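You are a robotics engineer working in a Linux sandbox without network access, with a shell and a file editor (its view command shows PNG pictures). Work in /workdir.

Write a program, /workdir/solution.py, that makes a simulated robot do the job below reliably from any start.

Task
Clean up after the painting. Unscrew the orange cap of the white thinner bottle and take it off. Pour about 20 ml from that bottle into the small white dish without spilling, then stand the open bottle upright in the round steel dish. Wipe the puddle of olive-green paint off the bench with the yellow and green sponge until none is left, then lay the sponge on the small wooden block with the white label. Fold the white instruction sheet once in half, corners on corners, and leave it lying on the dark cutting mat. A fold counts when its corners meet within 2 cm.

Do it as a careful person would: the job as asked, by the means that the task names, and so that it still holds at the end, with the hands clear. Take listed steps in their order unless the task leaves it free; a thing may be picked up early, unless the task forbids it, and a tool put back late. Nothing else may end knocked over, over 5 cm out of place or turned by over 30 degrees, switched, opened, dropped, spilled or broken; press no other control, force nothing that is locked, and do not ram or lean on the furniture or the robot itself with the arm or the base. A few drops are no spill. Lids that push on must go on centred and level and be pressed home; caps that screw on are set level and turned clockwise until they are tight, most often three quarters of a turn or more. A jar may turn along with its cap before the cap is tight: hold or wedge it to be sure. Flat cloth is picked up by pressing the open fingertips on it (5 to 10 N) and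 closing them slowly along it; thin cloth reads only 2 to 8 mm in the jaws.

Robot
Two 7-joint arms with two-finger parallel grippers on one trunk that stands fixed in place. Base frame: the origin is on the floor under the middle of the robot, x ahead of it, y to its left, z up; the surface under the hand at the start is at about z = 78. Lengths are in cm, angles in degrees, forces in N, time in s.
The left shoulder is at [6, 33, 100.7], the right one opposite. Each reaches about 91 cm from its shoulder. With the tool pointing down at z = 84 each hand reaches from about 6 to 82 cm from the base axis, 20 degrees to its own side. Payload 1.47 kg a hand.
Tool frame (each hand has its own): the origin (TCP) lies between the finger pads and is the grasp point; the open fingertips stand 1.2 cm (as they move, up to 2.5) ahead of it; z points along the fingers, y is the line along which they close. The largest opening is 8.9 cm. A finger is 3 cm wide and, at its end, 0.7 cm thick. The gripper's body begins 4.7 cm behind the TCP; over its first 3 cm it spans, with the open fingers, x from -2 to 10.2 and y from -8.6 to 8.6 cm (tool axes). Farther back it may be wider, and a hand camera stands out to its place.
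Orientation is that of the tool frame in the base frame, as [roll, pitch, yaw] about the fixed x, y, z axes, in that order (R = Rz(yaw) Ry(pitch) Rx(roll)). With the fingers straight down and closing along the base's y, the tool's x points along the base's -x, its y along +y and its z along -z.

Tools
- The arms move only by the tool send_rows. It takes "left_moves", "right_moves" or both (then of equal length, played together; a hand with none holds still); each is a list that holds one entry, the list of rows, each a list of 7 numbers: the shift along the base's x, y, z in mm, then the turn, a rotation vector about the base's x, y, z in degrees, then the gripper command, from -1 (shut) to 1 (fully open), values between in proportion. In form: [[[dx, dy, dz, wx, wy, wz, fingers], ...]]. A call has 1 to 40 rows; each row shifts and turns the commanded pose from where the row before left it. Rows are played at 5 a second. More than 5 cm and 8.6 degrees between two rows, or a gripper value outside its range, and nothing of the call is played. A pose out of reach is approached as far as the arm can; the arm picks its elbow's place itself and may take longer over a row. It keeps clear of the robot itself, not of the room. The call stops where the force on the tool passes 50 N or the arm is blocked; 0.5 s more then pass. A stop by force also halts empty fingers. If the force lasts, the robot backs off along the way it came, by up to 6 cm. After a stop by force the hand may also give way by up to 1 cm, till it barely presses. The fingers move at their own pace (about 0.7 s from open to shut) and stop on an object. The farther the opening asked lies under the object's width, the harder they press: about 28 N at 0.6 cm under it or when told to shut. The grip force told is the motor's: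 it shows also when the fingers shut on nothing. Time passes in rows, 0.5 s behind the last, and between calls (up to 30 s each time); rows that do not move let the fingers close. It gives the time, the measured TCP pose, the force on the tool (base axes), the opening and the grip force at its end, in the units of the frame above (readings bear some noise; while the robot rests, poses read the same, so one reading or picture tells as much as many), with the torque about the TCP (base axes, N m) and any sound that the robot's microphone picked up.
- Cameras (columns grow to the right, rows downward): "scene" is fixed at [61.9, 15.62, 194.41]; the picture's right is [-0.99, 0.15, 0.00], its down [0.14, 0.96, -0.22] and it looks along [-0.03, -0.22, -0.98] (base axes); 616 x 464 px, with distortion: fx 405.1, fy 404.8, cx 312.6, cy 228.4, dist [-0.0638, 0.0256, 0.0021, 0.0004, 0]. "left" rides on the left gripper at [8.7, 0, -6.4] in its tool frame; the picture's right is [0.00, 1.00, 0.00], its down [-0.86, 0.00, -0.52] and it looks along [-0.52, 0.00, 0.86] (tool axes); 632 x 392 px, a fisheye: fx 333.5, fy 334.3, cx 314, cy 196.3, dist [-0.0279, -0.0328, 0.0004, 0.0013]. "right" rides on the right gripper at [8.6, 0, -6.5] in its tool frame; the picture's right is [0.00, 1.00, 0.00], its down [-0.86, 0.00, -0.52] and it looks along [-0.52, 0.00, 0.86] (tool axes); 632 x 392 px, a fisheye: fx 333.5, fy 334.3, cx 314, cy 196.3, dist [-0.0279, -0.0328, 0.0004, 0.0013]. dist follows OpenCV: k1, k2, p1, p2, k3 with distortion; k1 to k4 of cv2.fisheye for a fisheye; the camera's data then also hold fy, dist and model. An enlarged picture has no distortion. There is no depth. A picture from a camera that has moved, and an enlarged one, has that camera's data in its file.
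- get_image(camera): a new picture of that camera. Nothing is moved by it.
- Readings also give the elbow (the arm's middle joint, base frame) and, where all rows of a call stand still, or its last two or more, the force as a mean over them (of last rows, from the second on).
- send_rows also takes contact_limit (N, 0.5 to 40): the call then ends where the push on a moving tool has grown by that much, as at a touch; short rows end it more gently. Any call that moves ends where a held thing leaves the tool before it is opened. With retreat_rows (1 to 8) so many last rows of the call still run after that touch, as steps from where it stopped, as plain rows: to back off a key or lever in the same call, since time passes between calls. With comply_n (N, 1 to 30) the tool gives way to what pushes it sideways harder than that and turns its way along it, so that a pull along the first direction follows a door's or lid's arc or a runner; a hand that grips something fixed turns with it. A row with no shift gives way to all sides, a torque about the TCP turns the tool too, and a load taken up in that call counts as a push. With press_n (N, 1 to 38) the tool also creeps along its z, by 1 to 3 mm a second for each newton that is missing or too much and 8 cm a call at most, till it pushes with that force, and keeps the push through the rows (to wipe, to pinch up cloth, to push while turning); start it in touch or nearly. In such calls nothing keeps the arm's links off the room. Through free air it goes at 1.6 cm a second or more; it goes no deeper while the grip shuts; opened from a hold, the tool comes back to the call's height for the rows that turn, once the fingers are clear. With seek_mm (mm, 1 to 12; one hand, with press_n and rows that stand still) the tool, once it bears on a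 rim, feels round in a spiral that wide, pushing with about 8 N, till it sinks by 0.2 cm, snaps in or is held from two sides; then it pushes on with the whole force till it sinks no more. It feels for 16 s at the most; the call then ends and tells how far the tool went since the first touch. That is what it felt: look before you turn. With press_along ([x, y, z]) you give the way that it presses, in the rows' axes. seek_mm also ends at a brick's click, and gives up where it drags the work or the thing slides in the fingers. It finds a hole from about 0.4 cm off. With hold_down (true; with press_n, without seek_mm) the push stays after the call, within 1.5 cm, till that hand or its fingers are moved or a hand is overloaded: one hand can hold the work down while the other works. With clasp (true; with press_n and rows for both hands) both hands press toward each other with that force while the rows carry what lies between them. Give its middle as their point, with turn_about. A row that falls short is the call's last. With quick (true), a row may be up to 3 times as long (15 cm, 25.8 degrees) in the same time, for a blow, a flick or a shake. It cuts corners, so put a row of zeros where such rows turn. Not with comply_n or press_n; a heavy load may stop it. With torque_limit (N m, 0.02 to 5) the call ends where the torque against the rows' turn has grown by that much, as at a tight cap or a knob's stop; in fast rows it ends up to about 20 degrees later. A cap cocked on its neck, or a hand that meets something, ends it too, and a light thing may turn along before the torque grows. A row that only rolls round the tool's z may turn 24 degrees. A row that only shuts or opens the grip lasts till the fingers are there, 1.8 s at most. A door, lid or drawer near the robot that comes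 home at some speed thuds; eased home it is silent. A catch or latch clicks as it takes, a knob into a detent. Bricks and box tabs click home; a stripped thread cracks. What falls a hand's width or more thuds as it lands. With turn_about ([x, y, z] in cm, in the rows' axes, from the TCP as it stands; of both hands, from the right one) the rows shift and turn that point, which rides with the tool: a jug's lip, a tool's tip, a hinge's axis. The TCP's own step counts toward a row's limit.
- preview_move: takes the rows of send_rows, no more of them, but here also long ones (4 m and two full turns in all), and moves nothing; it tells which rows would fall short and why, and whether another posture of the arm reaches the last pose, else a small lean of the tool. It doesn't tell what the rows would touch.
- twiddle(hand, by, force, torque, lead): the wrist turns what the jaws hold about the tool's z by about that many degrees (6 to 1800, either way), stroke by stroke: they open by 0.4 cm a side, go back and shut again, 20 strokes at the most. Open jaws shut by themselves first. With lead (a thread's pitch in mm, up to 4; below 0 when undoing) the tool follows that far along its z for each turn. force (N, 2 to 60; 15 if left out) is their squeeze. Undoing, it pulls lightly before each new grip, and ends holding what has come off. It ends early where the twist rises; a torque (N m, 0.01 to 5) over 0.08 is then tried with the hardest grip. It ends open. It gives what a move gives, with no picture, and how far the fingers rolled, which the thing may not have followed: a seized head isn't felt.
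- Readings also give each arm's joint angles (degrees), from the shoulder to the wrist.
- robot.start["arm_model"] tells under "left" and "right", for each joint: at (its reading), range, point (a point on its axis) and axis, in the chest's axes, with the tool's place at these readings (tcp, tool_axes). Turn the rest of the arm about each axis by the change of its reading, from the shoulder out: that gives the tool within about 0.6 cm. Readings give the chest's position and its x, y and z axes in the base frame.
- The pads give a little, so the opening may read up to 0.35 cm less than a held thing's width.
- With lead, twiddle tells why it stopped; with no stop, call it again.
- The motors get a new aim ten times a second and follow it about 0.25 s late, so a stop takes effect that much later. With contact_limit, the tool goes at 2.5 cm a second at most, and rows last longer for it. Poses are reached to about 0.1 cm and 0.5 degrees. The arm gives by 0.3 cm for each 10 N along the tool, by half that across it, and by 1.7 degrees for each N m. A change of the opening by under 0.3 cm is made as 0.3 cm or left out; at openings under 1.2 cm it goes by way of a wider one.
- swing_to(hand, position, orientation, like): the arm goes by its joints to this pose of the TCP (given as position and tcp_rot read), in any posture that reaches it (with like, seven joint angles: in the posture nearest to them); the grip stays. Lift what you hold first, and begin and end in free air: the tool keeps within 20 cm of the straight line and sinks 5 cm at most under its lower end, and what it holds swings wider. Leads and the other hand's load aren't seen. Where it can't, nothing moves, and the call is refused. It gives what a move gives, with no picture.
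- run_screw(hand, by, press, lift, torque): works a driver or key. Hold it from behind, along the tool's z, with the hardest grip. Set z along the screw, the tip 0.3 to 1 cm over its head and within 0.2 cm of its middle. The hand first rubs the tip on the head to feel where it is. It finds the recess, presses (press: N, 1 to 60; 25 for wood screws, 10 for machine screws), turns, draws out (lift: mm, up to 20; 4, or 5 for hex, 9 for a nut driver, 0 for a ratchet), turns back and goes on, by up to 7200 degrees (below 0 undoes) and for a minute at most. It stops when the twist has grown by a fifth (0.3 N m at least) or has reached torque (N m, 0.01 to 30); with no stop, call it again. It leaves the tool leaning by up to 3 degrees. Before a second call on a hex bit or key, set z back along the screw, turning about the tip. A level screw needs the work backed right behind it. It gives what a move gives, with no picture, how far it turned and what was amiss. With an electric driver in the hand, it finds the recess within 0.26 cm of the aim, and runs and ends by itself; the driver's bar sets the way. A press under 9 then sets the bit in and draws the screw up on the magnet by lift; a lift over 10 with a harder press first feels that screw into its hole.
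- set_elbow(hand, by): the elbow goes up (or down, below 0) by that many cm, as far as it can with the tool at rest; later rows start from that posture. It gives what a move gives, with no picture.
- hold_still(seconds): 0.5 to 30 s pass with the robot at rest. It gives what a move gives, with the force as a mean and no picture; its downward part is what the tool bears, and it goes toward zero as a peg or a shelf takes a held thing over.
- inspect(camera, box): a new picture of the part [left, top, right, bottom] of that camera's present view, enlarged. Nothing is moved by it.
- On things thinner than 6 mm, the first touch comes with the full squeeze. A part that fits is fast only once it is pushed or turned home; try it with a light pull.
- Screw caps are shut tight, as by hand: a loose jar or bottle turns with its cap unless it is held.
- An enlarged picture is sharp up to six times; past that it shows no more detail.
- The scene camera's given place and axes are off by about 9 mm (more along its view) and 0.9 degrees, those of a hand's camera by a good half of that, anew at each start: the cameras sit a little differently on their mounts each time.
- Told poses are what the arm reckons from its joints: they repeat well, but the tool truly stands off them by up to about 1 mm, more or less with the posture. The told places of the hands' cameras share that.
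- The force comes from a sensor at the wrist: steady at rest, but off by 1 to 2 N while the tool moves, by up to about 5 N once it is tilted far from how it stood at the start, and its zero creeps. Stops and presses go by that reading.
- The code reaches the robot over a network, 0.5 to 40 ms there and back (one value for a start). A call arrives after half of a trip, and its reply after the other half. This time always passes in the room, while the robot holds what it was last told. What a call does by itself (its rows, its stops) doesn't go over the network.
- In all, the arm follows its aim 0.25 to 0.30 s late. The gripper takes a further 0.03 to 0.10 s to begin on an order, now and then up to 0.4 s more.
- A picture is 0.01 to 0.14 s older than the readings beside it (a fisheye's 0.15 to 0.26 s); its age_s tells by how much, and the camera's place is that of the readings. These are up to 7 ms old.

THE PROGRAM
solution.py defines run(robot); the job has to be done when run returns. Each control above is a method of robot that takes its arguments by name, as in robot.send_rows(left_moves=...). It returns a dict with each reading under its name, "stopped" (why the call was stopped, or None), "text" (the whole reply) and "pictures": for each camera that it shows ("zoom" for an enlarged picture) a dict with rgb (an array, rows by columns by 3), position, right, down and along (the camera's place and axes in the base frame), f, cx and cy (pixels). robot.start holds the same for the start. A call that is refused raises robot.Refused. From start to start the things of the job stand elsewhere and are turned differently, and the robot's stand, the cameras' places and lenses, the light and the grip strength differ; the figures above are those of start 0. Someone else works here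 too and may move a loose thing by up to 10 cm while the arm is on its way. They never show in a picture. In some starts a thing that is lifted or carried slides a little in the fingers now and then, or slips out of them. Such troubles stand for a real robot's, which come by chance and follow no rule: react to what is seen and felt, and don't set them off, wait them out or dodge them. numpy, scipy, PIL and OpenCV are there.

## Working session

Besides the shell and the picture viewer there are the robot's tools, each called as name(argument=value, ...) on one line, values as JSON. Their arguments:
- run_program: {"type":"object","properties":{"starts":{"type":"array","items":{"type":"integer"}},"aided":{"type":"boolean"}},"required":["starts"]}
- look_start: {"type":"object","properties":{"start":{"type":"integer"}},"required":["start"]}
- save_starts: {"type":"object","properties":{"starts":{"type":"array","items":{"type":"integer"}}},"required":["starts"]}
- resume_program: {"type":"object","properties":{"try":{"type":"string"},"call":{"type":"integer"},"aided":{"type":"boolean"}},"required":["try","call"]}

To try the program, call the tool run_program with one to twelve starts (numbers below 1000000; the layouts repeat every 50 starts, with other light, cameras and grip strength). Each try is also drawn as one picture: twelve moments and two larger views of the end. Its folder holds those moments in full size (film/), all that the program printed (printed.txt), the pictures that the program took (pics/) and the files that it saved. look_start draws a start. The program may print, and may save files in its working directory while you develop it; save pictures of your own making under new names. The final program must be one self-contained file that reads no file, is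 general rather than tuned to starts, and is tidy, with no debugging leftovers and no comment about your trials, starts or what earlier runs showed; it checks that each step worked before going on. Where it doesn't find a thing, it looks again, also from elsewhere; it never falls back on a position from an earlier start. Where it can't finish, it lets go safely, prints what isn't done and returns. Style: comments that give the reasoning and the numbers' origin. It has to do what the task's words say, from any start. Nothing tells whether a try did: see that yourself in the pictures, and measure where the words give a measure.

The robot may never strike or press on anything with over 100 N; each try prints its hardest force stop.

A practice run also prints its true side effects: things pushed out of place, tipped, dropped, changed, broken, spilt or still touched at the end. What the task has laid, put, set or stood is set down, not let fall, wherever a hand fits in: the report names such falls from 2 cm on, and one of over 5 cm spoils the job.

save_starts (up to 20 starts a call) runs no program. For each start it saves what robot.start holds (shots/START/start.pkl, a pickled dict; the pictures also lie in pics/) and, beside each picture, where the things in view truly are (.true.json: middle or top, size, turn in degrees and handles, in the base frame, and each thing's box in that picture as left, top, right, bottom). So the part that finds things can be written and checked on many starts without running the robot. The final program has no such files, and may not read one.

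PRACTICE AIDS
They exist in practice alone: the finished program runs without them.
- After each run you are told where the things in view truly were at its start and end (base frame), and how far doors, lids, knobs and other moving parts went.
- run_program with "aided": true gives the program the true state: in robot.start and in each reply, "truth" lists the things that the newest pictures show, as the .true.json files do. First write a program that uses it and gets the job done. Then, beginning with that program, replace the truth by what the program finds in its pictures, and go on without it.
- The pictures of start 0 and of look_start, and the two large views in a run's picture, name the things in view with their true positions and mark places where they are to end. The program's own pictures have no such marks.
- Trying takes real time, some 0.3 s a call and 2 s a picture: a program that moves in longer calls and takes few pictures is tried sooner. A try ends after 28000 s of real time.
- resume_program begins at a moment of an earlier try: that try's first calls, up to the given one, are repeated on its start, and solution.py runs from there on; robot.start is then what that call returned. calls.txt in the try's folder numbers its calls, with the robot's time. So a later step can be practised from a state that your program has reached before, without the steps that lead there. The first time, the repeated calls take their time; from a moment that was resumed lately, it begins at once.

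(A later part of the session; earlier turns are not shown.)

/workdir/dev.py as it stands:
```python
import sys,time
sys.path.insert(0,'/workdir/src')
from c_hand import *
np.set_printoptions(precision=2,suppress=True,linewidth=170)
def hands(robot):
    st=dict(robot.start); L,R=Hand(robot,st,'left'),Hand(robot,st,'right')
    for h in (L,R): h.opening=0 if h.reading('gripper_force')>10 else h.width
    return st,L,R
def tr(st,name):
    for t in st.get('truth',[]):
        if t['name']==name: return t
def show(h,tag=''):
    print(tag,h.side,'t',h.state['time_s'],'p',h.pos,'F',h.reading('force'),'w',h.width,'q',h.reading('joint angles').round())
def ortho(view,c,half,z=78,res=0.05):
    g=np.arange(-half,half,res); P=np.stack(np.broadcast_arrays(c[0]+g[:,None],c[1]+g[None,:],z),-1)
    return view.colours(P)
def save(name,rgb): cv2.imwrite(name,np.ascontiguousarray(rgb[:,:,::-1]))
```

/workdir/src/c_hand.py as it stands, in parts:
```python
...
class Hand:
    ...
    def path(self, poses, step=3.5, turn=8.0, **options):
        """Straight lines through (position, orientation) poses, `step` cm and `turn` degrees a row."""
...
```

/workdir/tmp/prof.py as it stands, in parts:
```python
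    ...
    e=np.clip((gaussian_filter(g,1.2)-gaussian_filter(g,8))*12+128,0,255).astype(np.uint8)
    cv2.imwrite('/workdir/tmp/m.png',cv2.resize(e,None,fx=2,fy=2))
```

run_program(starts=[0,5,8,9,12,16,19,21,27,33,35,36], aided=true)

```text
start 0: the program ran to its end; ended at 33 s after 27 calls; force stops 0; side effects: sponge was laid on the spill, not wiped over it; picture: runs/022_start0/film.png
truly, at the start (base frame, cm): thinner bottle middle [45.4, -39.7, 83.8], turned -150.0 degrees; white mixing dish middle [49.8, -29.3, 79.1], turned -117.0 degrees; dish top [33.6, 24.0, 79.4], turned -164.0 degrees; sponge middle [44.8, 37.0, 79.6]; wooden display base middle [34.2, -17.6, 78.9], turned -127.0 degrees; instruction sheet middle [70.7, 2.5, 78.3], its own corners [[55.2, 11.8, 78.0], [56.7, -8.9, 78.0], [86.1, -6.8, 78.3], [84.6, 13.9, 78.4]], 100% lying open; cutting mat top [80.3, 3.8, 78.3], turned -90.0 degrees; thinner cap middle [45.4, -39.7, 89.2], turned -150.0 degrees; timer dial middle [62.5, -33.5, 82.8], turned to 0.0 degrees (shut 0.0, open 355.0); steel parts dish middle [33.6, 24.0, 80.1], turned -164.0 degrees; kitchen timer middle [62.5, -33.5, 79.7], turned -90.0 degrees; black computer mouse middle [68.0, -21.9, 80.1], turned -87.0 degrees; left mouse button middle [70.3, -20.0, 81.0], turned to -0.0 degrees (shut 0.0, open 2.0); right mouse button middle [70.6, -23.5, 81.0], turned to -0.0 degrees (shut 0.0, open 2.0)
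truly, at the end (base frame, cm): thinner bottle middle [45.4, -39.7, 83.8], turned -150.0 degrees; white mixing dish middle [49.8, -29.3, 79.1], turned -117.0 degrees; dish top [33.6, 24.0, 79.4], turned -164.0 degrees; sponge middle [44.8, 37.0, 79.6]; wooden display base middle [34.2, -17.6, 78.9], turned -127.0 degrees; instruction sheet middle [70.7, 2.5, 78.3], its own corners [[55.2, 11.8, 78.0], [56.7, -8.9, 78.0], [86.1, -6.8, 78.3], [84.6, 13.9, 78.4]], 100% lying open; cutting mat top [80.3, 3.8, 78.3], turned -90.0 degrees; thinner cap middle [45.4, -39.7, 89.2], turned -150.0 degrees; curved black tubing middle [70.0, 18.8, 78.4]; timer dial middle [62.5, -33.5, 82.8], turned to 0.0 degrees (shut 0.0, open 355.0); left mouse button middle [70.3, -20.0, 81.0], turned to -0.0 degrees (shut 0.0, open 2.0); black rubber tyre middle [83.7, 17.2, 79.0]; black computer mouse middle [68.0, -21.9, 80.1], turned -87.0 degrees; scroll wheel middle [71.2, -21.8, 80.2], turned to 0.0 degrees (shut 0.0, open 360.0); narrow sprue middle [74.8, 25.7, 78.7], turned -90.0 degrees; kitchen timer middle [62.5, -33.5, 79.7], turned -90.0 degrees
truly, parts that move: timer dial turns from 0 (shut) to 355 (open) degrees: 0 at the start, 0 to 0 on the way, 0 at the end; left mouse button turns from 0 (shut) to 2 (open) degrees: -0 at the start, -0 to -0 on the way, -0 at the end; right mouse button turns from 0 (shut) to 2 (open) degrees: -0 at the start, -0 to -0 on the way, -0 at the end; scroll wheel turns from 0 (shut) to 360 (open) degrees: 0 at the start, 0 to 0 on the way, 0 at the end; tweezer leg turns from 0 (shut) to 6 (open) degrees: -0 at the start, -0 to -0 on the way, -0 at the end; nipper handle turns from 0 (shut) to 18 (open) degrees: -0 at the start, -0 to -0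 on the way, -0 at the end
real 46.642451763153076

start 5: the program ran to its end; ended at 35 s after 27 calls; force stops 0; side effects: sponge was laid on the spill, not wiped over it; picture: runs/022_start5/film.png
truly, at the start (base frame, cm): thinner bottle middle [27.8, -22.7, 83.8], turned 92.0 degrees; white mixing dish middle [36.0, -1.1, 79.1], turned 173.0 degrees; dish top [31.8, 30.0, 79.4], turned 130.0 degrees; sponge middle [39.1, 43.1, 79.6]; wooden display base middle [32.7, -37.3, 78.9], turned 39.0 degrees; instruction sheet middle [65.7, 7.5, 78.3], its own corners [[50.2, 16.8, 78.0], [51.7, -3.9, 78.0], [81.1, -1.8, 78.3], [79.6, 18.9, 78.4]], 100% lying open; cutting mat top [75.3, 8.8, 78.3], turned -90.0 degrees; thinner cap middle [27.8, -22.7, 89.2], turned 92.0 degrees; steel parts dish middle [31.8, 30.0, 80.1], turned 130.0 degrees; timer dial middle [57.5, -28.5, 82.8], turned to 0.0 degrees (shut 0.0, open 355.0); kitchen timer middle [57.5, -28.5, 79.7], turned -90.0 degrees; black computer mouse middle [63.0, -16.9, 80.1], turned -87.0 degrees; left mouse button middle [65.3, -15.0, 81.0], turned to -0.0 degrees (shut 0.0, open 2.0); right mouse button middle [65.6, -18.5, 81.0], turned to -0.0 degrees (shut 0.0, open 2.0); curved black tubing middle [65.0, 23.9, 78.4]
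truly, at the end (base frame, cm): thinner bottle middle [27.8, -22.7, 83.8], turned 92.0 degrees; white mixing dish middle [36.0, -1.1, 79.1], turned 173.0 degrees; dish top [31.8, 30.0, 79.4], turned 130.0 degrees; sponge middle [39.1, 43.1, 79.6]; wooden display base middle [32.7, -37.3, 78.9], turned 39.0 degrees; instruction sheet middle [65.7, 7.5, 78.3], its own corners [[50.2, 16.8, 78.0], [51.7, -3.9, 78.0], [81.1, -1.8, 78.3], [79.6, 18.9, 78.4]], 100% lying open; cutting mat top [75.3, 8.8, 78.3], turned -90.0 degrees; thinner cap middle [27.8, -22.7, 89.2], turned 92.0 degrees; curved black tubing middle [65.0, 23.9, 78.4]; timer dial middle [57.5, -28.5, 82.8], turned to 0.0 degrees (shut 0.0, open 355.0); left mouse button middle [65.3, -15.0, 81.0], turned to -0.0 degrees (shut 0.0, open 2.0); kitchen timer middle [57.5, -28.5, 79.7], turned -90.0 degrees; black rubber tyre middle [78.6, 22.2, 79.0]; black computer mouse middle [63.0, -16.9, 80.1], turned -87.0 degrees; scroll wheel middle [66.2, -16.7, 80.2], turned to 0.0 degrees (shut 0.0, open 360.0); narrow sprue middle [69.8, 30.7, 78.7], turned -90.0 degrees
truly, parts that move: timer dial turns from 0 (shut) to 355 (open) degrees: 0 at the start, 0 to 0 on the way, 0 at the end; left mouse button turns from 0 (shut) to 2 (open) degrees: -0 at the start, -0 to -0 on the way, -0 at the end; right mouse button turns from 0 (shut) to 2 (open) degrees: -0 at the start, -0 to -0 on the way, -0 at the end; scroll wheel turns from 0 (shut) to 360 (open) degrees: 0 at the start, 0 to 0 on the way, 0 at the end; tweezer leg turns from 0 (shut) to 6 (open) degrees: -0 at the start, -0 to -0 on the way, -0 at the end
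real 45.38278770446777

start 8: the program ran to its end; ended at 34 s after 27 calls; force stops 0; side effects: sponge was laid on the spill, not wiped over it; picture: runs/022_start8/film.png
truly, at the start (base frame, cm): thinner bottle middle [42.2, -21.5, 83.8], turned 107.0 degrees; white mixing dish middle [26.6, -2.2, 79.1], turned -116.0 degrees; dish top [43.6, 46.4, 79.4], turned 150.0 degrees; sponge middle [27.2, 19.8, 79.6]; wooden display base middle [40.6, -3.0, 78.9], turned -106.0 degrees; instruction sheet middle [65.7, 7.5, 78.3], its own corners [[50.2, 16.8, 78.0], [51.7, -3.9, 78.0], [81.1, -1.8, 78.3], [79.7, 18.9, 78.4]], 100% lying open; cutting mat top [75.3, 8.8, 78.3], turned -90.0 degrees; thinner cap middle [42.2, -21.5, 89.2], turned 107.0 degrees; curved black tubing middle [65.0, 23.8, 78.4]; timer dial middle [57.5, -28.5, 82.8], turned to 0.0 degrees (shut 0.0, open 355.0); black computer mouse middle [63.0, -16.9, 80.1], turned -87.0 degrees; left mouse button middle [65.3, -15.0, 81.0], turned to -0.0 degrees (shut 0.0, open 2.0); kitchen timer middle [57.5, -28.5, 79.7], turned -90.0 degrees; right mouse button middle [65.6, -18.5, 81.0], turned to -0.0 degrees (shut 0.0, open 2.0); steel parts dish middle [43.6, 46.4, 80.1], turned 150.0 degrees; narrow sprue middle [69.8, 30.7, 78.7], turned -90.0 degrees
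truly, at the end (base frame, cm): thinner bottle middle [42.2, -21.5, 83.8], turned 107.0 degrees; white mixing dish middle [26.6, -2.2, 79.1], turned -116.0 degrees; dish top [43.6, 46.4, 79.4], turned 150.0 degrees; sponge middle [27.2, 19.8, 79.6]; wooden display base middle [40.6, -3.0, 78.9], turned -106.0 degrees; instruction sheet middle [65.7, 7.5, 78.3], its own corners [[50.2, 16.8, 78.0], [51.7, -3.9, 78.0], [81.1, -1.8, 78.3], [79.7, 18.9, 78.4]], 100% lying open; cutting mat top [75.3, 8.8, 78.3], turned -90.0 degrees; thinner cap middle [42.2, -21.5, 89.2], turned 107.0 degrees; curved black tubing middle [65.0, 23.8, 78.4]; timer dial middle [57.5, -28.5, 82.8], turned to 0.0 degrees (shut 0.0, open 355.0); kitchen timer middle [57.5, -28.5, 79.7], turned -90.0 degrees; left mouse button middle [65.3, -15.0, 81.0], turned to -0.0 degrees (shut 0.0, open 2.0); black rubber tyre middle [78.7, 22.2, 79.0]; black computer mouse middle [63.0, -16.9, 80.1], turned -87.0 degrees; narrow sprue middle [69.8, 30.7, 78.7], turned -90.0 degrees; scroll wheel middle [66.2, -16.8, 80.2], turned to 0.0 degrees (shut 0.0, open 360.0)
truly, parts that move: timer dial turns from 0 (shut) to 355 (open) degrees: 0 at the start, 0 to 0 on the way, 0 at the end; left mouse button turns from 0 (shut) to 2 (open) degrees: -0 at the start, -0 to -0 on the way, -0 at the end; right mouse button turns from 0 (shut) to 2 (open) degrees: -0 at the start, -0 to -0 on the way, -0 at the end; lamp head turns from -25 (shut) to 45 (open) degrees: 0 at the start, 0 to 0 on the way, 0 at the end; scroll wheel turns from 0 (shut) to 360 (open) degrees: 0 at the start, 0 to 0 on the way, 0 at the end; tweezer leg turns from 0 (shut) to 6 (open) degrees: -0 at the start, -0 to -0 on the way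, -0 at the end
real 44.296273946762085

start 9: the program ran to its end; ended at 42 s after 28 calls; force stops 0; side effects: sponge was laid on the spill, not wiped over it; picture: runs/022_start9/film.png
truly, at the start (base frame, cm): thinner bottle middle [46.7, -39.6, 83.8], turned -74.0 degrees; white mixing dish middle [47.3, -19.6, 79.1], turned 164.0 degrees; dish top [37.8, 14.2, 79.4], turned -175.0 degrees; sponge middle [25.4, 32.1, 79.6]; wooden display base middle [28.9, -46.2, 78.9], turned -73.0 degrees; instruction sheet middle [65.7, -2.5, 78.3], its own corners [[50.2, 6.8, 78.0], [51.7, -13.9, 78.0], [81.1, -11.8, 78.3], [79.6, 8.9, 78.4]], 100% lying open; cutting mat top [75.3, -1.2, 78.3], turned -90.0 degrees; thinner cap middle [46.7, -39.6, 89.2], turned -74.0 degrees; steel parts dish middle [37.8, 14.2, 80.1], turned -175.0 degrees; timer dial middle [57.5, -38.5, 82.8], turned to 0.0 degrees (shut 0.0, open 355.0); kitchen timer middle [57.5, -38.5, 79.7], turned -90.0 degrees; right mouse button middle [65.6, -28.5, 81.0], turned to -0.0 degrees (shut 0.0, open 2.0); pencil middle [60.0, -62.5, 78.4], turned -2.0 degrees; black computer mouse middle [63.0, -26.9, 80.1], turned -87.0 degrees; left mouse button middle [65.3, -25.0, 81.0], turned to -0.0 degrees (shut 0.0, open 2.0); curved black tubing middle [65.0, 13.8, 78.4]
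truly, at the end (base frame, cm): thinner bottle middle [46.7, -39.6, 83.8], turned -74.0 degrees; white mixing dish middle [47.3, -19.6, 79.1], turned 164.0 degrees; dish top [37.8, 14.2, 79.4], turned -175.0 degrees; sponge middle [25.4, 32.1, 79.6]; wooden display base middle [28.9, -46.2, 78.9], turned -73.0 degrees; instruction sheet middle [65.7, -2.5, 78.3], its own corners [[50.2, 6.8, 78.0], [51.7, -13.9, 78.0], [81.1, -11.8, 78.3], [79.6, 8.9, 78.4]], 100% lying open; cutting mat top [75.3, -1.2, 78.3], turned -90.0 degrees; thinner cap middle [46.7, -39.6, 89.2], turned -74.0 degrees; curved black tubing middle [65.0, 13.8, 78.4]; timer dial middle [57.5, -38.5, 82.8], turned to 0.0 degrees (shut 0.0, open 355.0); kitchen timer middle [57.5, -38.5, 79.7], turned -90.0 degrees; steel parts dish middle [37.8, 14.2, 80.1], turned -175.0 degrees; left mouse button middle [65.3, -25.0, 81.0], turned to -0.0 degrees (shut 0.0, open 2.0); black rubber tyre middle [78.7, 12.2, 79.0]; black computer mouse middle [63.0, -26.9, 80.1], turned -87.0 degrees; narrow sprue middle [69.8, 20.7, 78.7], turned -90.0 degrees
truly, parts that move: timer dial turns from 0 (shut) to 355 (open) degrees: 0 at the start, 0 to 0 on the way, 0 at the end; right mouse button turns from 0 (shut) to 2 (open) degrees: -0 at the start, -0 to -0 on the way, -0 at the end; left mouse button turns from 0 (shut) to 2 (open) degrees: -0 at the start, -0 to -0 on the way, -0 at the end; tweezer leg turns from 0 (shut) to 6 (open) degrees: -0 at the start, -0 to -0 on the way, -0 at the end; lamp head turns from -25 (shut) to 45 (open) degrees: 0 at the start, 0 to 0 on the way, 0 at the end; scroll wheel turns from 0 (shut) to 360 (open) degrees: 0 at the start, 0 to 0 on the way, 0 at the end
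real 56.1541793346405

start 12: the program ran to its end; ended at 36 s after 27 calls; force stops 0; side effects: sponge was laid on the spill, not wiped over it; picture: runs/022_start12/film.png
truly, at the start (base frame, cm): thinner bottle middle [46.4, -40.6, 83.8], turned 5.0 degrees; white mixing dish middle [33.2, 1.7, 79.1], turned 176.0 degrees; dish top [53.2, 31.1, 79.4], turned 102.0 degrees; sponge middle [37.4, 23.2, 79.6]; wooden display base middle [35.9, -17.9, 78.9], turned -64.0 degrees; instruction sheet middle [70.7, -2.5, 78.3], its own corners [[55.2, 6.8, 78.0], [56.7, -13.9, 78.0], [86.1, -11.8, 78.3], [84.6, 8.9, 78.4]], 100% lying open; cutting mat top [80.3, -1.2, 78.3], turned -90.0 degrees; thinner cap middle [46.4, -40.6, 89.2], turned 5.0 degrees; timer dial middle [62.5, -38.5, 82.8], turned to 0.0 degrees (shut 0.0, open 355.0); kitchen timer middle [62.5, -38.5, 79.7], turned -90.0 degrees; black computer mouse middle [68.0, -26.9, 80.1], turned -87.0 degrees; left mouse button middle [70.3, -25.0, 81.0], turned to -0.0 degrees (shut 0.0, open 2.0); right mouse button middle [70.6, -28.5, 81.0], turned to -0.0 degrees (shut 0.0, open 2.0); steel parts dish middle [53.2, 31.1, 80.1], turned 102.0 degrees
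truly, at the end (base frame, cm): thinner bottle middle [46.4, -40.6, 83.8], turned 5.0 degrees; white mixing dish middle [33.2, 1.7, 79.1], turned 176.0 degrees; dish top [53.2, 31.1, 79.4], turned 102.0 degrees; sponge middle [37.4, 23.2, 79.6]; wooden display base middle [35.9, -17.9, 78.9], turned -64.0 degrees; instruction sheet middle [70.7, -2.5, 78.3], its own corners [[55.2, 6.8, 78.0], [56.7, -13.9, 78.0], [86.1, -11.8, 78.3], [84.6, 8.9, 78.4]], 100% lying open; cutting mat top [80.3, -1.2, 78.3], turned -90.0 degrees; thinner cap middle [46.4, -40.6, 89.2], turned 5.0 degrees; curved black tubing middle [70.0, 13.8, 78.4]; timer dial middle [62.5, -38.5, 82.8], turned to 0.0 degrees (shut 0.0, open 355.0); left mouse button middle [70.3, -25.0, 81.0], turned to -0.0 degrees (shut 0.0, open 2.0); black rubber tyre middle [83.7, 12.2, 79.0]; black computer mouse middle [68.0, -26.9, 80.1], turned -87.0 degrees; scroll wheel middle [71.2, -26.8, 80.2], turned to 0.0 degrees (shut 0.0, open 360.0); narrow sprue middle [74.8, 20.7, 78.7], turned -90.0 degrees; kitchen timer middle [62.5, -38.5, 79.7], turned -90.0 degrees
truly, parts that move: timer dial turns from 0 (shut) to 355 (open) degrees: 0 at the start, 0 to 0 on the way, 0 at the end; left mouse button turns from 0 (shut) to 2 (open) degrees: -0 at the start, -0 to -0 on the way, -0 at the end; right mouse button turns from 0 (shut) to 2 (open) degrees: -0 at the start, -0 to -0 on the way, -0 at the end; lamp head turns from -25 (shut) to 45 (open) degrees: 0 at the start, 0 to 0 on the way, 0 at the end; scroll wheel turns from 0 (shut) to 360 (open) degrees: 0 at the start, 0 to 0 on the way, 0 at the end
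real 56.47036004066467

start 16: the program ran to its end; ended at 35 s after 27 calls; force stops 0; side effects: sponge was laid on the spill, not wiped over it; picture: runs/022_start16/film.png
truly, at the start (base frame, cm): thinner bottle middle [26.1, -20.2, 83.8], turned -125.0 degrees; white mixing dish middle [27.1, -4.7, 79.1], turned -45.0 degrees; dish top [46.3, 29.7, 79.4], turned -180.0 degrees; sponge middle [29.8, 34.8, 79.6]; wooden display base middle [35.5, -45.8, 78.9], turned 97.0 degrees; instruction sheet middle [65.7, 2.5, 78.3], its own corners [[50.2, 11.8, 78.0], [51.7, -8.9, 78.0], [81.1, -6.8, 78.3], [79.6, 13.9, 78.4]], 100% lying open; cutting mat top [75.3, 3.8, 78.3], turned -90.0 degrees; thinner cap middle [26.1, -20.2, 89.2], turned -125.0 degrees; timer dial middle [57.5, -33.5, 82.8], turned to 0.0 degrees (shut 0.0, open 355.0); kitchen timer middle [57.5, -33.5, 79.7], turned -90.0 degrees; black computer mouse middle [63.0, -21.9, 80.1], turned -87.0 degrees; right mouse button middle [65.6, -23.5, 81.0], turned to -0.0 degrees (shut 0.0, open 2.0); left mouse button middle [65.3, -20.0, 81.0], turned to -0.0 degrees (shut 0.0, open 2.0); steel parts dish middle [46.3, 29.7, 80.1], turned -180.0 degrees
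truly, at the end (base frame, cm): thinner bottle middle [26.1, -20.2, 83.8], turned -125.0 degrees; white mixing dish middle [27.1, -4.7, 79.1], turned -45.0 degrees; dish top [46.3, 29.7, 79.4], turned -180.0 degrees; sponge middle [29.8, 34.8, 79.6]; wooden display base middle [35.5, -45.8, 78.9], turned 97.0 degrees; instruction sheet middle [65.7, 2.5, 78.3], its own corners [[50.2, 11.8, 78.0], [51.7, -8.9, 78.0], [81.1, -6.8, 78.3], [79.6, 13.9, 78.4]], 100% lying open; cutting mat top [75.3, 3.8, 78.3], turned -90.0 degrees; thinner cap middle [26.1, -20.2, 89.2], turned -125.0 degrees; curved black tubing middle [65.0, 18.8, 78.4]; timer dial middle [57.5, -33.5, 82.8], turned to 0.0 degrees (shut 0.0, open 355.0); kitchen timer middle [57.5, -33.5, 79.7], turned -90.0 degrees; left mouse button middle [65.3, -20.0, 81.0], turned to -0.0 degrees (shut 0.0, open 2.0); black rubber tyre middle [78.7, 17.2, 79.0]; black computer mouse middle [63.0, -21.9, 80.1], turned -87.0 degrees; narrow sprue middle [69.8, 25.7, 78.7], turned -90.0 degrees; scroll wheel middle [66.2, -21.8, 80.2], turned to 0.0 degrees (shut 0.0, open 360.0)
truly, parts that move: timer dial turns from 0 (shut) to 355 (open) degrees: 0 at the start, 0 to 0 on the way, 0 at the end; right mouse button turns from 0 (shut) to 2 (open) degrees: -0 at the start, -0 to -0 on the way, -0 at the end; left mouse button turns from 0 (shut) to 2 (open) degrees: -0 at the start, -0 to -0 on the way, -0 at the end; lamp head turns from -25 (shut) to 45 (open) degrees: 0 at the start, 0 to 0 on the way, 0 at the end; scroll wheel turns from 0 (shut) to 360 (open) degrees: 0 at the start, 0 to 0 on the way, 0 at the end
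real 48.580997705459595

start 19: the program ran to its end; ended at 33 s after 27 calls; force stops 0; side effects: sponge was laid on the spill, not wiped over it; picture: runs/022_start19/film.png
truly, at the start (base frame, cm): thinner bottle middle [31.9, -5.9, 83.8], turned -41.0 degrees; white mixing dish middle [28.1, -19.4, 79.1], turned -9.0 degrees; dish top [26.0, 39.1, 79.4], turned -134.0 degrees; sponge middle [39.4, 21.3, 79.6]; wooden display base middle [38.0, -36.9, 78.9], turned 137.0 degrees; instruction sheet middle [60.7, 2.5, 78.3], its own corners [[45.2, 11.8, 78.0], [46.7, -8.9, 78.0], [76.1, -6.8, 78.3], [74.6, 13.9, 78.4]], 100% lying open; cutting mat top [70.3, 3.8, 78.3], turned -90.0 degrees; thinner cap middle [31.9, -5.9, 89.2], turned -41.0 degrees; timer dial middle [52.5, -33.5, 82.8], turned to 0.0 degrees (shut 0.0, open 355.0); left mouse button middle [60.3, -20.0, 81.0], turned to -0.0 degrees (shut 0.0, open 2.0); black computer mouse middle [58.0, -21.9, 80.1], turned -87.0 degrees; right mouse button middle [60.6, -23.5, 81.0], turned to -0.0 degrees (shut 0.0, open 2.0); kitchen timer middle [52.5, -33.5, 79.7], turned -90.0 degrees; steel parts dish middle [26.0, 39.1, 80.1], turned -134.0 degrees; curved black tubing middle [60.0, 18.8, 78.4]; narrow sprue middle [64.8, 25.7, 78.7], turned -90.0 degrees
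truly, at the end (base frame, cm): thinner bottle middle [31.9, -5.9, 83.8], turned -41.0 degrees; white mixing dish middle [28.1, -19.4, 79.1], turned -9.0 degrees; dish top [26.0, 39.1, 79.4], turned -134.0 degrees; sponge middle [39.4, 21.3, 79.6]; wooden display base middle [38.0, -36.9, 78.9], turned 137.0 degrees; instruction sheet middle [60.7, 2.5, 78.3], its own corners [[45.2, 11.8, 78.0], [46.7, -8.9, 78.0], [76.1, -6.8, 78.3], [74.6, 13.9, 78.4]], 100% lying open; cutting mat top [70.3, 3.8, 78.3], turned -90.0 degrees; thinner cap middle [31.9, -5.9, 89.2], turned -41.0 degrees; timer dial middle [52.5, -33.5, 82.8], turned to 0.0 degrees (shut 0.0, open 355.0); curved black tubing middle [60.0, 18.8, 78.4]; kitchen timer middle [52.5, -33.5, 79.7], turned -90.0 degrees; left mouse button middle [60.3, -20.0, 81.0], turned to -0.0 degrees (shut 0.0, open 2.0); black rubber tyre middle [73.7, 17.2, 79.0]; black computer mouse middle [58.0, -21.9, 80.1], turned -87.0 degrees; narrow sprue middle [64.8, 25.7, 78.7], turned -90.0 degrees; right mouse button middle [60.6, -23.5, 81.0], turned to -0.0 degrees (shut 0.0, open 2.0)
truly, parts that move: timer dial turns from 0 (shut) to 355 (open) degrees: 0 at the start, 0 to 0 on the way, 0 at the end; left mouse button turns from 0 (shut) to 2 (open) degrees: -0 at the start, -0 to -0 on the way, -0 at the end; right mouse button turns from 0 (shut) to 2 (open) degrees: -0 at the start, -0 to -0 on the way, -0 at the end; scroll wheel turns from 0 (shut) to 360 (open) degrees: 0 at the start, 0 to 0 on the way, 0 at the end
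real 47.66459035873413

start 21: the program ran to its end; ended at 32 s after 27 calls; force stops 0; side effects: sponge was laid on the spill, not wiped over it; picture: runs/022_start21/film.png
truly, at the start (base frame, cm): thinner bottle middle [38.7, -17.3, 83.8], turned -19.0 degrees; white mixing dish middle [29.1, -23.0, 79.1], turned -106.0 degrees; dish top [32.0, 40.0, 79.4], turned 129.0 degrees; sponge middle [29.1, 21.4, 79.6]; wooden display base middle [27.3, -41.0, 78.9], turned 170.0 degrees; instruction sheet middle [60.7, -2.5, 78.3], its own corners [[45.2, 6.8, 78.0], [46.7, -13.9, 78.0], [76.1, -11.8, 78.3], [74.6, 8.9, 78.4]], 100% lying open; cutting mat top [70.3, -1.2, 78.3], turned -90.0 degrees; thinner cap middle [38.7, -17.3, 89.2], turned -19.0 degrees; curved black tubing middle [60.0, 13.8, 78.4]; timer dial middle [52.5, -38.5, 82.8], turned to 0.0 degrees (shut 0.0, open 355.0); left mouse button middle [60.3, -25.0, 81.0], turned to -0.0 degrees (shut 0.0, open 2.0); black computer mouse middle [58.0, -26.9, 80.1], turned -87.0 degrees; right mouse button middle [60.6, -28.5, 81.0], turned to -0.0 degrees (shut 0.0, open 2.0); scroll wheel middle [61.2, -26.7, 80.2], turned to 0.0 degrees (shut 0.0, open 360.0); kitchen timer middle [52.5, -38.5, 79.7], turned -90.0 degrees; narrow sprue middle [64.8, 20.7, 78.7], turned -90.0 degrees
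truly, at the end (base frame, cm): thinner bottle middle [38.7, -17.3, 83.8], turned -19.0 degrees; white mixing dish middle [29.1, -23.0, 79.1], turned -106.0 degrees; dish top [32.0, 40.0, 79.4], turned 129.0 degrees; sponge middle [29.1, 21.4, 79.6]; wooden display base middle [27.3, -41.0, 78.9], turned 170.0 degrees; instruction sheet middle [60.7, -2.5, 78.3], its own corners [[45.2, 6.8, 78.0], [46.7, -13.9, 78.0], [76.1, -11.8, 78.3], [74.6, 8.9, 78.4]], 100% lying open; cutting mat top [70.3, -1.2, 78.3], turned -90.0 degrees; thinner cap middle [38.7, -17.3, 89.2], turned -19.0 degrees; timer dial middle [52.5, -38.5, 82.8], turned to 0.0 degrees (shut 0.0, open 355.0); curved black tubing middle [60.0, 13.8, 78.4]; kitchen timer middle [52.5, -38.5, 79.7], turned -90.0 degrees; left mouse button middle [60.3, -25.0, 81.0], turned to -0.0 degrees (shut 0.0, open 2.0); right mouse button middle [60.6, -28.5, 81.0], turned to -0.0 degrees (shut 0.0, open 2.0); black computer mouse middle [58.0, -26.9, 80.1], turned -87.0 degrees; black rubber tyre middle [73.7, 12.2, 79.0]; narrow sprue middle [64.8, 20.7, 78.7], turned -90.0 degrees
truly, parts that move: timer dial turns from 0 (shut) to 355 (open) degrees: 0 at the start, 0 to 0 on the way, 0 at the end; left mouse button turns from 0 (shut) to 2 (open) degrees: -0 at the start, -0 to -0 on the way, -0 at the end; right mouse button turns from 0 (shut) to 2 (open) degrees: -0 at the start, -0 to -0 on the way, -0 at the end; scroll wheel turns from 0 (shut) to 360 (open) degrees: 0 at the start, 0 to 0 on the way, 0 at the end; lamp head turns from -25 (shut) to 45 (open) degrees: 0 at the start, 0 to 0 on the way, 0 at the end
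real 48.83271527290344

start 27: the program ran to its end; ended at 32 s after 27 calls; force stops 0; side effects: sponge was laid on the spill, not wiped over it; picture: runs/022_start27/film.png
truly, at the start (base frame, cm): thinner bottle middle [30.1, -38.4, 83.8], turned -74.0 degrees; white mixing dish middle [43.5, -31.1, 79.1], turned -50.0 degrees; dish top [36.8, 35.2, 79.4], turned 179.0 degrees; sponge middle [25.1, 19.0, 79.6]; wooden display base middle [32.5, -17.0, 78.9], turned -167.0 degrees; instruction sheet middle [60.7, -2.5, 78.3], its own corners [[45.2, 6.8, 78.0], [46.7, -13.9, 78.0], [76.1, -11.8, 78.3], [74.6, 8.9, 78.4]], 100% lying open; cutting mat top [70.3, -1.2, 78.3], turned -90.0 degrees; thinner cap middle [30.1, -38.4, 89.2], turned -74.0 degrees; timer dial middle [52.5, -38.5, 82.8], turned to 0.0 degrees (shut 0.0, open 355.0); kitchen timer middle [52.5, -38.5, 79.7], turned -90.0 degrees; black computer mouse middle [58.0, -26.9, 80.1], turned -87.0 degrees; right mouse button middle [60.6, -28.5, 81.0], turned to -0.0 degrees (shut 0.0, open 2.0); left mouse button middle [60.3, -25.0, 81.0], turned to -0.0 degrees (shut 0.0, open 2.0)
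truly, at the end (base frame, cm): thinner bottle middle [30.1, -38.4, 83.8], turned -74.0 degrees; white mixing dish middle [43.5, -31.1, 79.1], turned -50.0 degrees; dish top [36.8, 35.2, 79.4], turned 179.0 degrees; sponge middle [25.1, 19.0, 79.6]; wooden display base middle [32.5, -17.0, 78.9], turned -167.0 degrees; instruction sheet middle [60.7, -2.5, 78.3], its own corners [[45.2, 6.8, 78.0], [46.7, -13.9, 78.0], [76.1, -11.8, 78.3], [74.6, 8.9, 78.4]], 100% lying open; cutting mat top [70.3, -1.2, 78.3], turned -90.0 degrees; thinner cap middle [30.1, -38.4, 89.2], turned -74.0 degrees; timer dial middle [52.5, -38.5, 82.8], turned to 0.0 degrees (shut 0.0, open 355.0); curved black tubing middle [60.0, 13.8, 78.4]; kitchen timer middle [52.5, -38.5, 79.7], turned -90.0 degrees; left mouse button middle [60.3, -25.0, 81.0], turned to -0.0 degrees (shut 0.0, open 2.0); right mouse button middle [60.6, -28.5, 81.0], turned to -0.0 degrees (shut 0.0, open 2.0); black computer mouse middle [58.0, -26.9, 80.1], turned -87.0 degrees; black rubber tyre middle [73.7, 12.2, 79.0]; narrow sprue middle [64.8, 20.7, 78.7], turned -90.0 degrees
truly, parts that move: timer dial turns from 0 (shut) to 355 (open) degrees: 0 at the start, 0 to 0 on the way, 0 at the end; right mouse button turns from 0 (shut) to 2 (open) degrees: -0 at the start, -0 to -0 on the way, -0 at the end; left mouse button turns from 0 (shut) to 2 (open) degrees: -0 at the start, -0 to -0 on the way, -0 at the end; lamp head turns from -25 (shut) to 45 (open) degrees: 0 at the start, 0 to 0 on the way, 0 at the end; scroll wheel turns from 0 (shut) to 360 (open) degrees: 0 at the start, 0 to 0 on the way, 0 at the end
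real 55.182405948638916

start 33: the program ran to its end; ended at 35 s after 27 calls; force stops 0; side effects: sponge was laid on the spill, not wiped over it; picture: runs/022_start33/film.png
truly, at the start (base frame, cm): thinner bottle middle [51.6, -49.4, 83.8], turned 138.0 degrees; white mixing dish middle [46.0, -11.6, 79.1], turned -19.0 degrees; dish top [41.9, 34.8, 79.4], turned -165.0 degrees; sponge middle [36.1, 20.4, 79.6]; wooden display base middle [34.2, -47.9, 78.9], turned -149.0 degrees; instruction sheet middle [70.7, -2.5, 78.3], its own corners [[55.2, 6.8, 78.0], [56.7, -13.9, 78.0], [86.1, -11.8, 78.3], [84.6, 8.9, 78.4]], 100% lying open; cutting mat top [80.3, -1.2, 78.3], turned -90.0 degrees; thinner cap middle [51.6, -49.4, 89.2], turned 138.0 degrees; timer dial middle [62.5, -38.5, 82.8], turned to 0.0 degrees (shut 0.0, open 355.0); kitchen timer middle [62.5, -38.5, 79.7], turned -90.0 degrees; black computer mouse middle [68.0, -26.9, 80.1], turned -87.0 degrees
truly, at the end (base frame, cm): thinner bottle middle [51.6, -49.4, 83.8], turned 138.0 degrees; white mixing dish middle [46.0, -11.6, 79.1], turned -19.0 degrees; dish top [41.9, 34.8, 79.4], turned -165.0 degrees; sponge middle [36.1, 20.4, 79.6]; wooden display base middle [34.2, -47.9, 78.9], turned -149.0 degrees; instruction sheet middle [70.7, -2.5, 78.3], its own corners [[55.2, 6.8, 78.0], [56.7, -13.9, 78.0], [86.1, -11.8, 78.3], [84.6, 8.9, 78.4]], 100% lying open; cutting mat top [80.3, -1.2, 78.3], turned -90.0 degrees; thinner cap middle [51.6, -49.4, 89.2], turned 138.0 degrees; curved black tubing middle [70.0, 13.8, 78.4]; timer dial middle [62.5, -38.5, 82.8], turned to 0.0 degrees (shut 0.0, open 355.0); left mouse button middle [70.3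, -25.0, 81.0], turned to -0.0 degrees (shut 0.0, open 2.0); black rubber tyre middle [83.7, 12.2, 79.0]; narrow sprue middle [74.8, 20.7, 78.7], turned -90.0 degrees; black computer mouse middle [68.0, -26.9, 80.1], turned -87.0 degrees; kitchen timer middle [62.5, -38.5, 79.7], turned -90.0 degrees; scroll wheel middle [71.2, -26.8, 80.2], turned to 0.0 degrees (shut 0.0, open 360.0)
truly, parts that move: timer dial turns from 0 (shut) to 355 (open) degrees: 0 at the start, 0 to 0 on the way, 0 at the end; lamp head turns from -25 (shut) to 45 (open) degrees: 0 at the start, 0 to 0 on the way, 0 at the end; left mouse button turns from 0 (shut) to 2 (open) degrees: -0 at the start, -0 to -0 on the way, -0 at the end; right mouse button turns from 0 (shut) to 2 (open) degrees: -0 at the start, -0 to -0 on the way, -0 at the end; scroll wheel turns from 0 (shut) to 360 (open) degrees: 0 at the start, 0 to 0 on the way, 0 at the end; tweezer leg turns from 0 (shut) to 6 (open) degrees: -0 at the start, -0 to -0 on the way, -0 at the end
real 55.41449475288391

start 35: the program ran to its end; ended at 33 s after 27 calls; force stops 0; side effects: sponge was laid on the spill, not wiped over it; picture: runs/022_start35/film.png
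truly, at the start (base frame, cm): thinner bottle middle [45.2, 0.2, 83.8], turned -107.0 degrees; white mixing dish middle [31.6, -1.2, 79.1], turned -31.0 degrees; dish top [38.2, 48.9, 79.4], turned 31.0 degrees; sponge middle [40.8, 31.3, 79.6]; wooden display base middle [28.0, -27.8, 78.9], turned -1.0 degrees; instruction sheet middle [65.7, 7.5, 78.3], its own corners [[50.2, 16.8, 78.0], [51.7, -3.9, 78.0], [81.1, -1.8, 78.3], [79.7, 18.9, 78.4]], 100% lying open; cutting mat top [75.3, 8.8, 78.3], turned -90.0 degrees; thinner cap middle [45.2, 0.2, 89.2], turned -107.0 degrees; left mouse button middle [65.3, -15.0, 81.0], turned to -0.0 degrees (shut 0.0, open 2.0); black computer mouse middle [63.0, -16.9, 80.1], turned -87.0 degrees; timer dial middle [57.5, -28.5, 82.8], turned to 0.0 degrees (shut 0.0, open 355.0); right mouse button middle [65.6, -18.5, 81.0], turned to -0.0 degrees (shut 0.0, open 2.0); kitchen timer middle [57.5, -28.5, 79.7], turned -90.0 degrees; curved black tubing middle [65.0, 23.8, 78.4]; blue sprue nippers middle [75.9, -13.1, 78.7], turned -90.0 degrees; steel parts dish middle [38.2, 48.9, 80.1], turned 31.0 degrees
truly, at the end (base frame, cm): thinner bottle middle [45.2, 0.2, 83.8], turned -107.0 degrees; white mixing dish middle [31.6, -1.2, 79.1], turned -31.0 degrees; dish top [38.2, 48.9, 79.4], turned 31.0 degrees; sponge middle [40.8, 31.3, 79.6]; wooden display base middle [28.0, -27.8, 78.9], turned -1.0 degrees; instruction sheet middle [65.7, 7.5, 78.3], its own corners [[50.2, 16.8, 78.0], [51.7, -3.9, 78.0], [81.1, -1.8, 78.3], [79.7, 18.9, 78.4]], 100% lying open; cutting mat top [75.3, 8.8, 78.3], turned -90.0 degrees; thinner cap middle [45.2, 0.2, 89.2], turned -107.0 degrees; curved black tubing middle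 [65.0, 23.8, 78.4]; timer dial middle [57.5, -28.5, 82.8], turned to 0.0 degrees (shut 0.0, open 355.0); left mouse button middle [65.3, -15.0, 81.0], turned to -0.0 degrees (shut 0.0, open 2.0); kitchen timer middle [57.5, -28.5, 79.7], turned -90.0 degrees; black rubber tyre middle [78.7, 22.2, 79.0]; black computer mouse middle [63.0, -16.9, 80.1], turned -87.0 degrees; scroll wheel middle [66.2, -16.8, 80.2], turned to 0.0 degrees (shut 0.0, open 360.0); narrow sprue middle [69.8, 30.7, 78.7], turned -90.0 degrees
truly, parts that move: left mouse button turns from 0 (shut) to 2 (open) degrees: -0 at the start, -0 to -0 on the way, -0 at the end; timer dial turns from 0 (shut) to 355 (open) degrees: 0 at the start, 0 to 0 on the way, 0 at the end; right mouse button turns from 0 (shut) to 2 (open) degrees: -0 at the start, -0 to -0 on the way, -0 at the end; nipper handle turns from 0 (shut) to 18 (open) degrees: -0 at the start, -0 to -0 on the way, -0 at the end; lamp head turns from -25 (shut) to 45 (open) degrees: 0 at the start, 0 to 0 on the way, 0 at the end; scroll wheel turns from 0 (shut) to 360 (open) degrees: 0 at the start, 0 to 0 on the way, 0 at the end; tweezer leg turns from 0 (shut) to 6 (open) degrees: -0 at the start, -0 to -0 on the way, -0 at the end
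real 53.64381742477417

start 36: the program ran to its end; ended at 35 s after 27 calls; force stops 0; side effects: sponge was laid on the spill, not wiped over it; picture: runs/022_start36/film.png
truly, at the start (base frame, cm): thinner bottle middle [46.7, 3.1, 83.8], turned 52.0 degrees; white mixing dish middle [26.5, -25.4, 79.1], turned 135.0 degrees; dish top [39.3, 23.8, 79.4], turned 3.0 degrees; sponge middle [38.3, 41.2, 79.6]; wooden display base middle [41.5, -18.3, 78.9], turned 120.0 degrees; instruction sheet middle [65.7, 7.5, 78.3], its own corners [[50.2, 16.8, 78.0], [51.7, -3.9, 78.0], [81.1, -1.8, 78.3], [79.7, 18.9, 78.4]], 100% lying open; cutting mat top [75.3, 8.8, 78.3], turned -90.0 degrees; thinner cap middle [46.7, 3.1, 89.2], turned 52.0 degrees; steel parts dish middle [39.3, 23.8, 80.1], turned 3.0 degrees; timer dial middle [57.5, -28.5, 82.8], turned to 0.0 degrees (shut 0.0, open 355.0); narrow sprue middle [69.8, 30.7, 78.7], turned -90.0 degrees; left mouse button middle [65.3, -15.0, 81.0], turned to -0.0 degrees (shut 0.0, open 2.0); black computer mouse middle [63.0, -16.9, 80.1], turned -87.0 degrees; right mouse button middle [65.6, -18.5, 81.0], turned to -0.0 degrees (shut 0.0, open 2.0); kitchen timer middle [57.5, -28.5, 79.7], turned -90.0 degrees
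truly, at the end (base frame, cm): thinner bottle middle [46.7, 3.1, 83.8], turned 52.0 degrees; white mixing dish middle [26.5, -25.4, 79.1], turned 135.0 degrees; dish top [39.3, 23.8, 79.4], turned 3.0 degrees; sponge middle [38.3, 41.2, 79.6]; wooden display base middle [41.5, -18.3, 78.9], turned 120.0 degrees; instruction sheet middle [65.7, 7.5, 78.3], its own corners [[50.2, 16.8, 78.0], [51.7, -3.9, 78.0], [81.1, -1.8, 78.3], [79.7, 18.9, 78.4]], 100% lying open; cutting mat top [75.3, 8.8, 78.3], turned -90.0 degrees; thinner cap middle [46.7, 3.1, 89.2], turned 52.0 degrees; curved black tubing middle [65.0, 23.8, 78.4]; timer dial middle [57.5, -28.5, 82.8], turned to 0.0 degrees (shut 0.0, open 355.0); steel parts dish middle [39.3, 23.8, 80.1], turned 3.0 degrees; kitchen timer middle [57.5, -28.5, 79.7], turned -90.0 degrees; left mouse button middle [65.3, -15.0, 81.0], turned to -0.0 degrees (shut 0.0, open 2.0); black rubber tyre middle [78.7, 22.2, 79.0]; black computer mouse middle [63.0, -16.9, 80.1], turned -87.0 degrees; scroll wheel middle [66.2, -16.8, 80.2], turned to 0.0 degrees (shut 0.0, open 360.0)
truly, parts that move: timer dial turns from 0 (shut) to 355 (open) degrees: 0 at the start, 0 to 0 on the way, 0 at the end; left mouse button turns from 0 (shut) to 2 (open) degrees: -0 at the start, -0 to -0 on the way, -0 at the end; right mouse button turns from 0 (shut) to 2 (open) degrees: -0 at the start, -0 to -0 on the way, -0 at the end; lamp head turns from -25 (shut) to 45 (open) degrees: 0 at the start, 0 to 0 on the way, 0 at the end; scroll wheel turns from 0 (shut) to 360 (open) degrees: 0 at the start, 0 to 0 on the way, 0 at the end; tweezer leg turns from 0 (shut) to 6 (open) degrees: -0 at the start, -0 to -0 on the way, -0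 at the end
real 57.69508385658264
```

```bash
cd /workdir && cat > data.py <<'E'
import sys,pickle,glob; sys.path.insert(0,'/workdir')
from dev import *
def load(s): return pickle.load(open(f'/workdir/runs/022_start{s}/data.pkl','rb'))
STARTS=[0,5,8,9,12,16,19,21,27,33,35,36]
def sheetimg(ims,cols,labels=None):
    h=max(i.shape[0] for i in ims); w=max(i.shape[1] for i in ims); rows=(len(ims)+cols-1)//cols
    o=np.zeros((rows*h,cols*w,3),np.uint8)
    for k,i in enumerate(ims):
        if i.ndim==2: i=np.dstack([i]*3)
        i=np.ascontiguousarray(i.astype(np.uint8))
        if labels: cv2.putText(i,str(labels[k]),(3,14),0,0.5,(255,255,0),1)
        o[k//cols*h:k//cols*h+i.shape[0],k%cols*w:k%cols*w+i.shape[1]]=i
    save('/workdir/tmp/m.png',o)
E
python3 - <<'E'
from data import *
P,T=load(33); k=[n for n in P if 'start' not in n]
sheetimg([cv2.resize(P[n]['rgb'],None,fx=0.7,fy=0.7,interpolation=cv2.INTER_AREA) for n in k],4,k)
E
```

```text
(no output)
```

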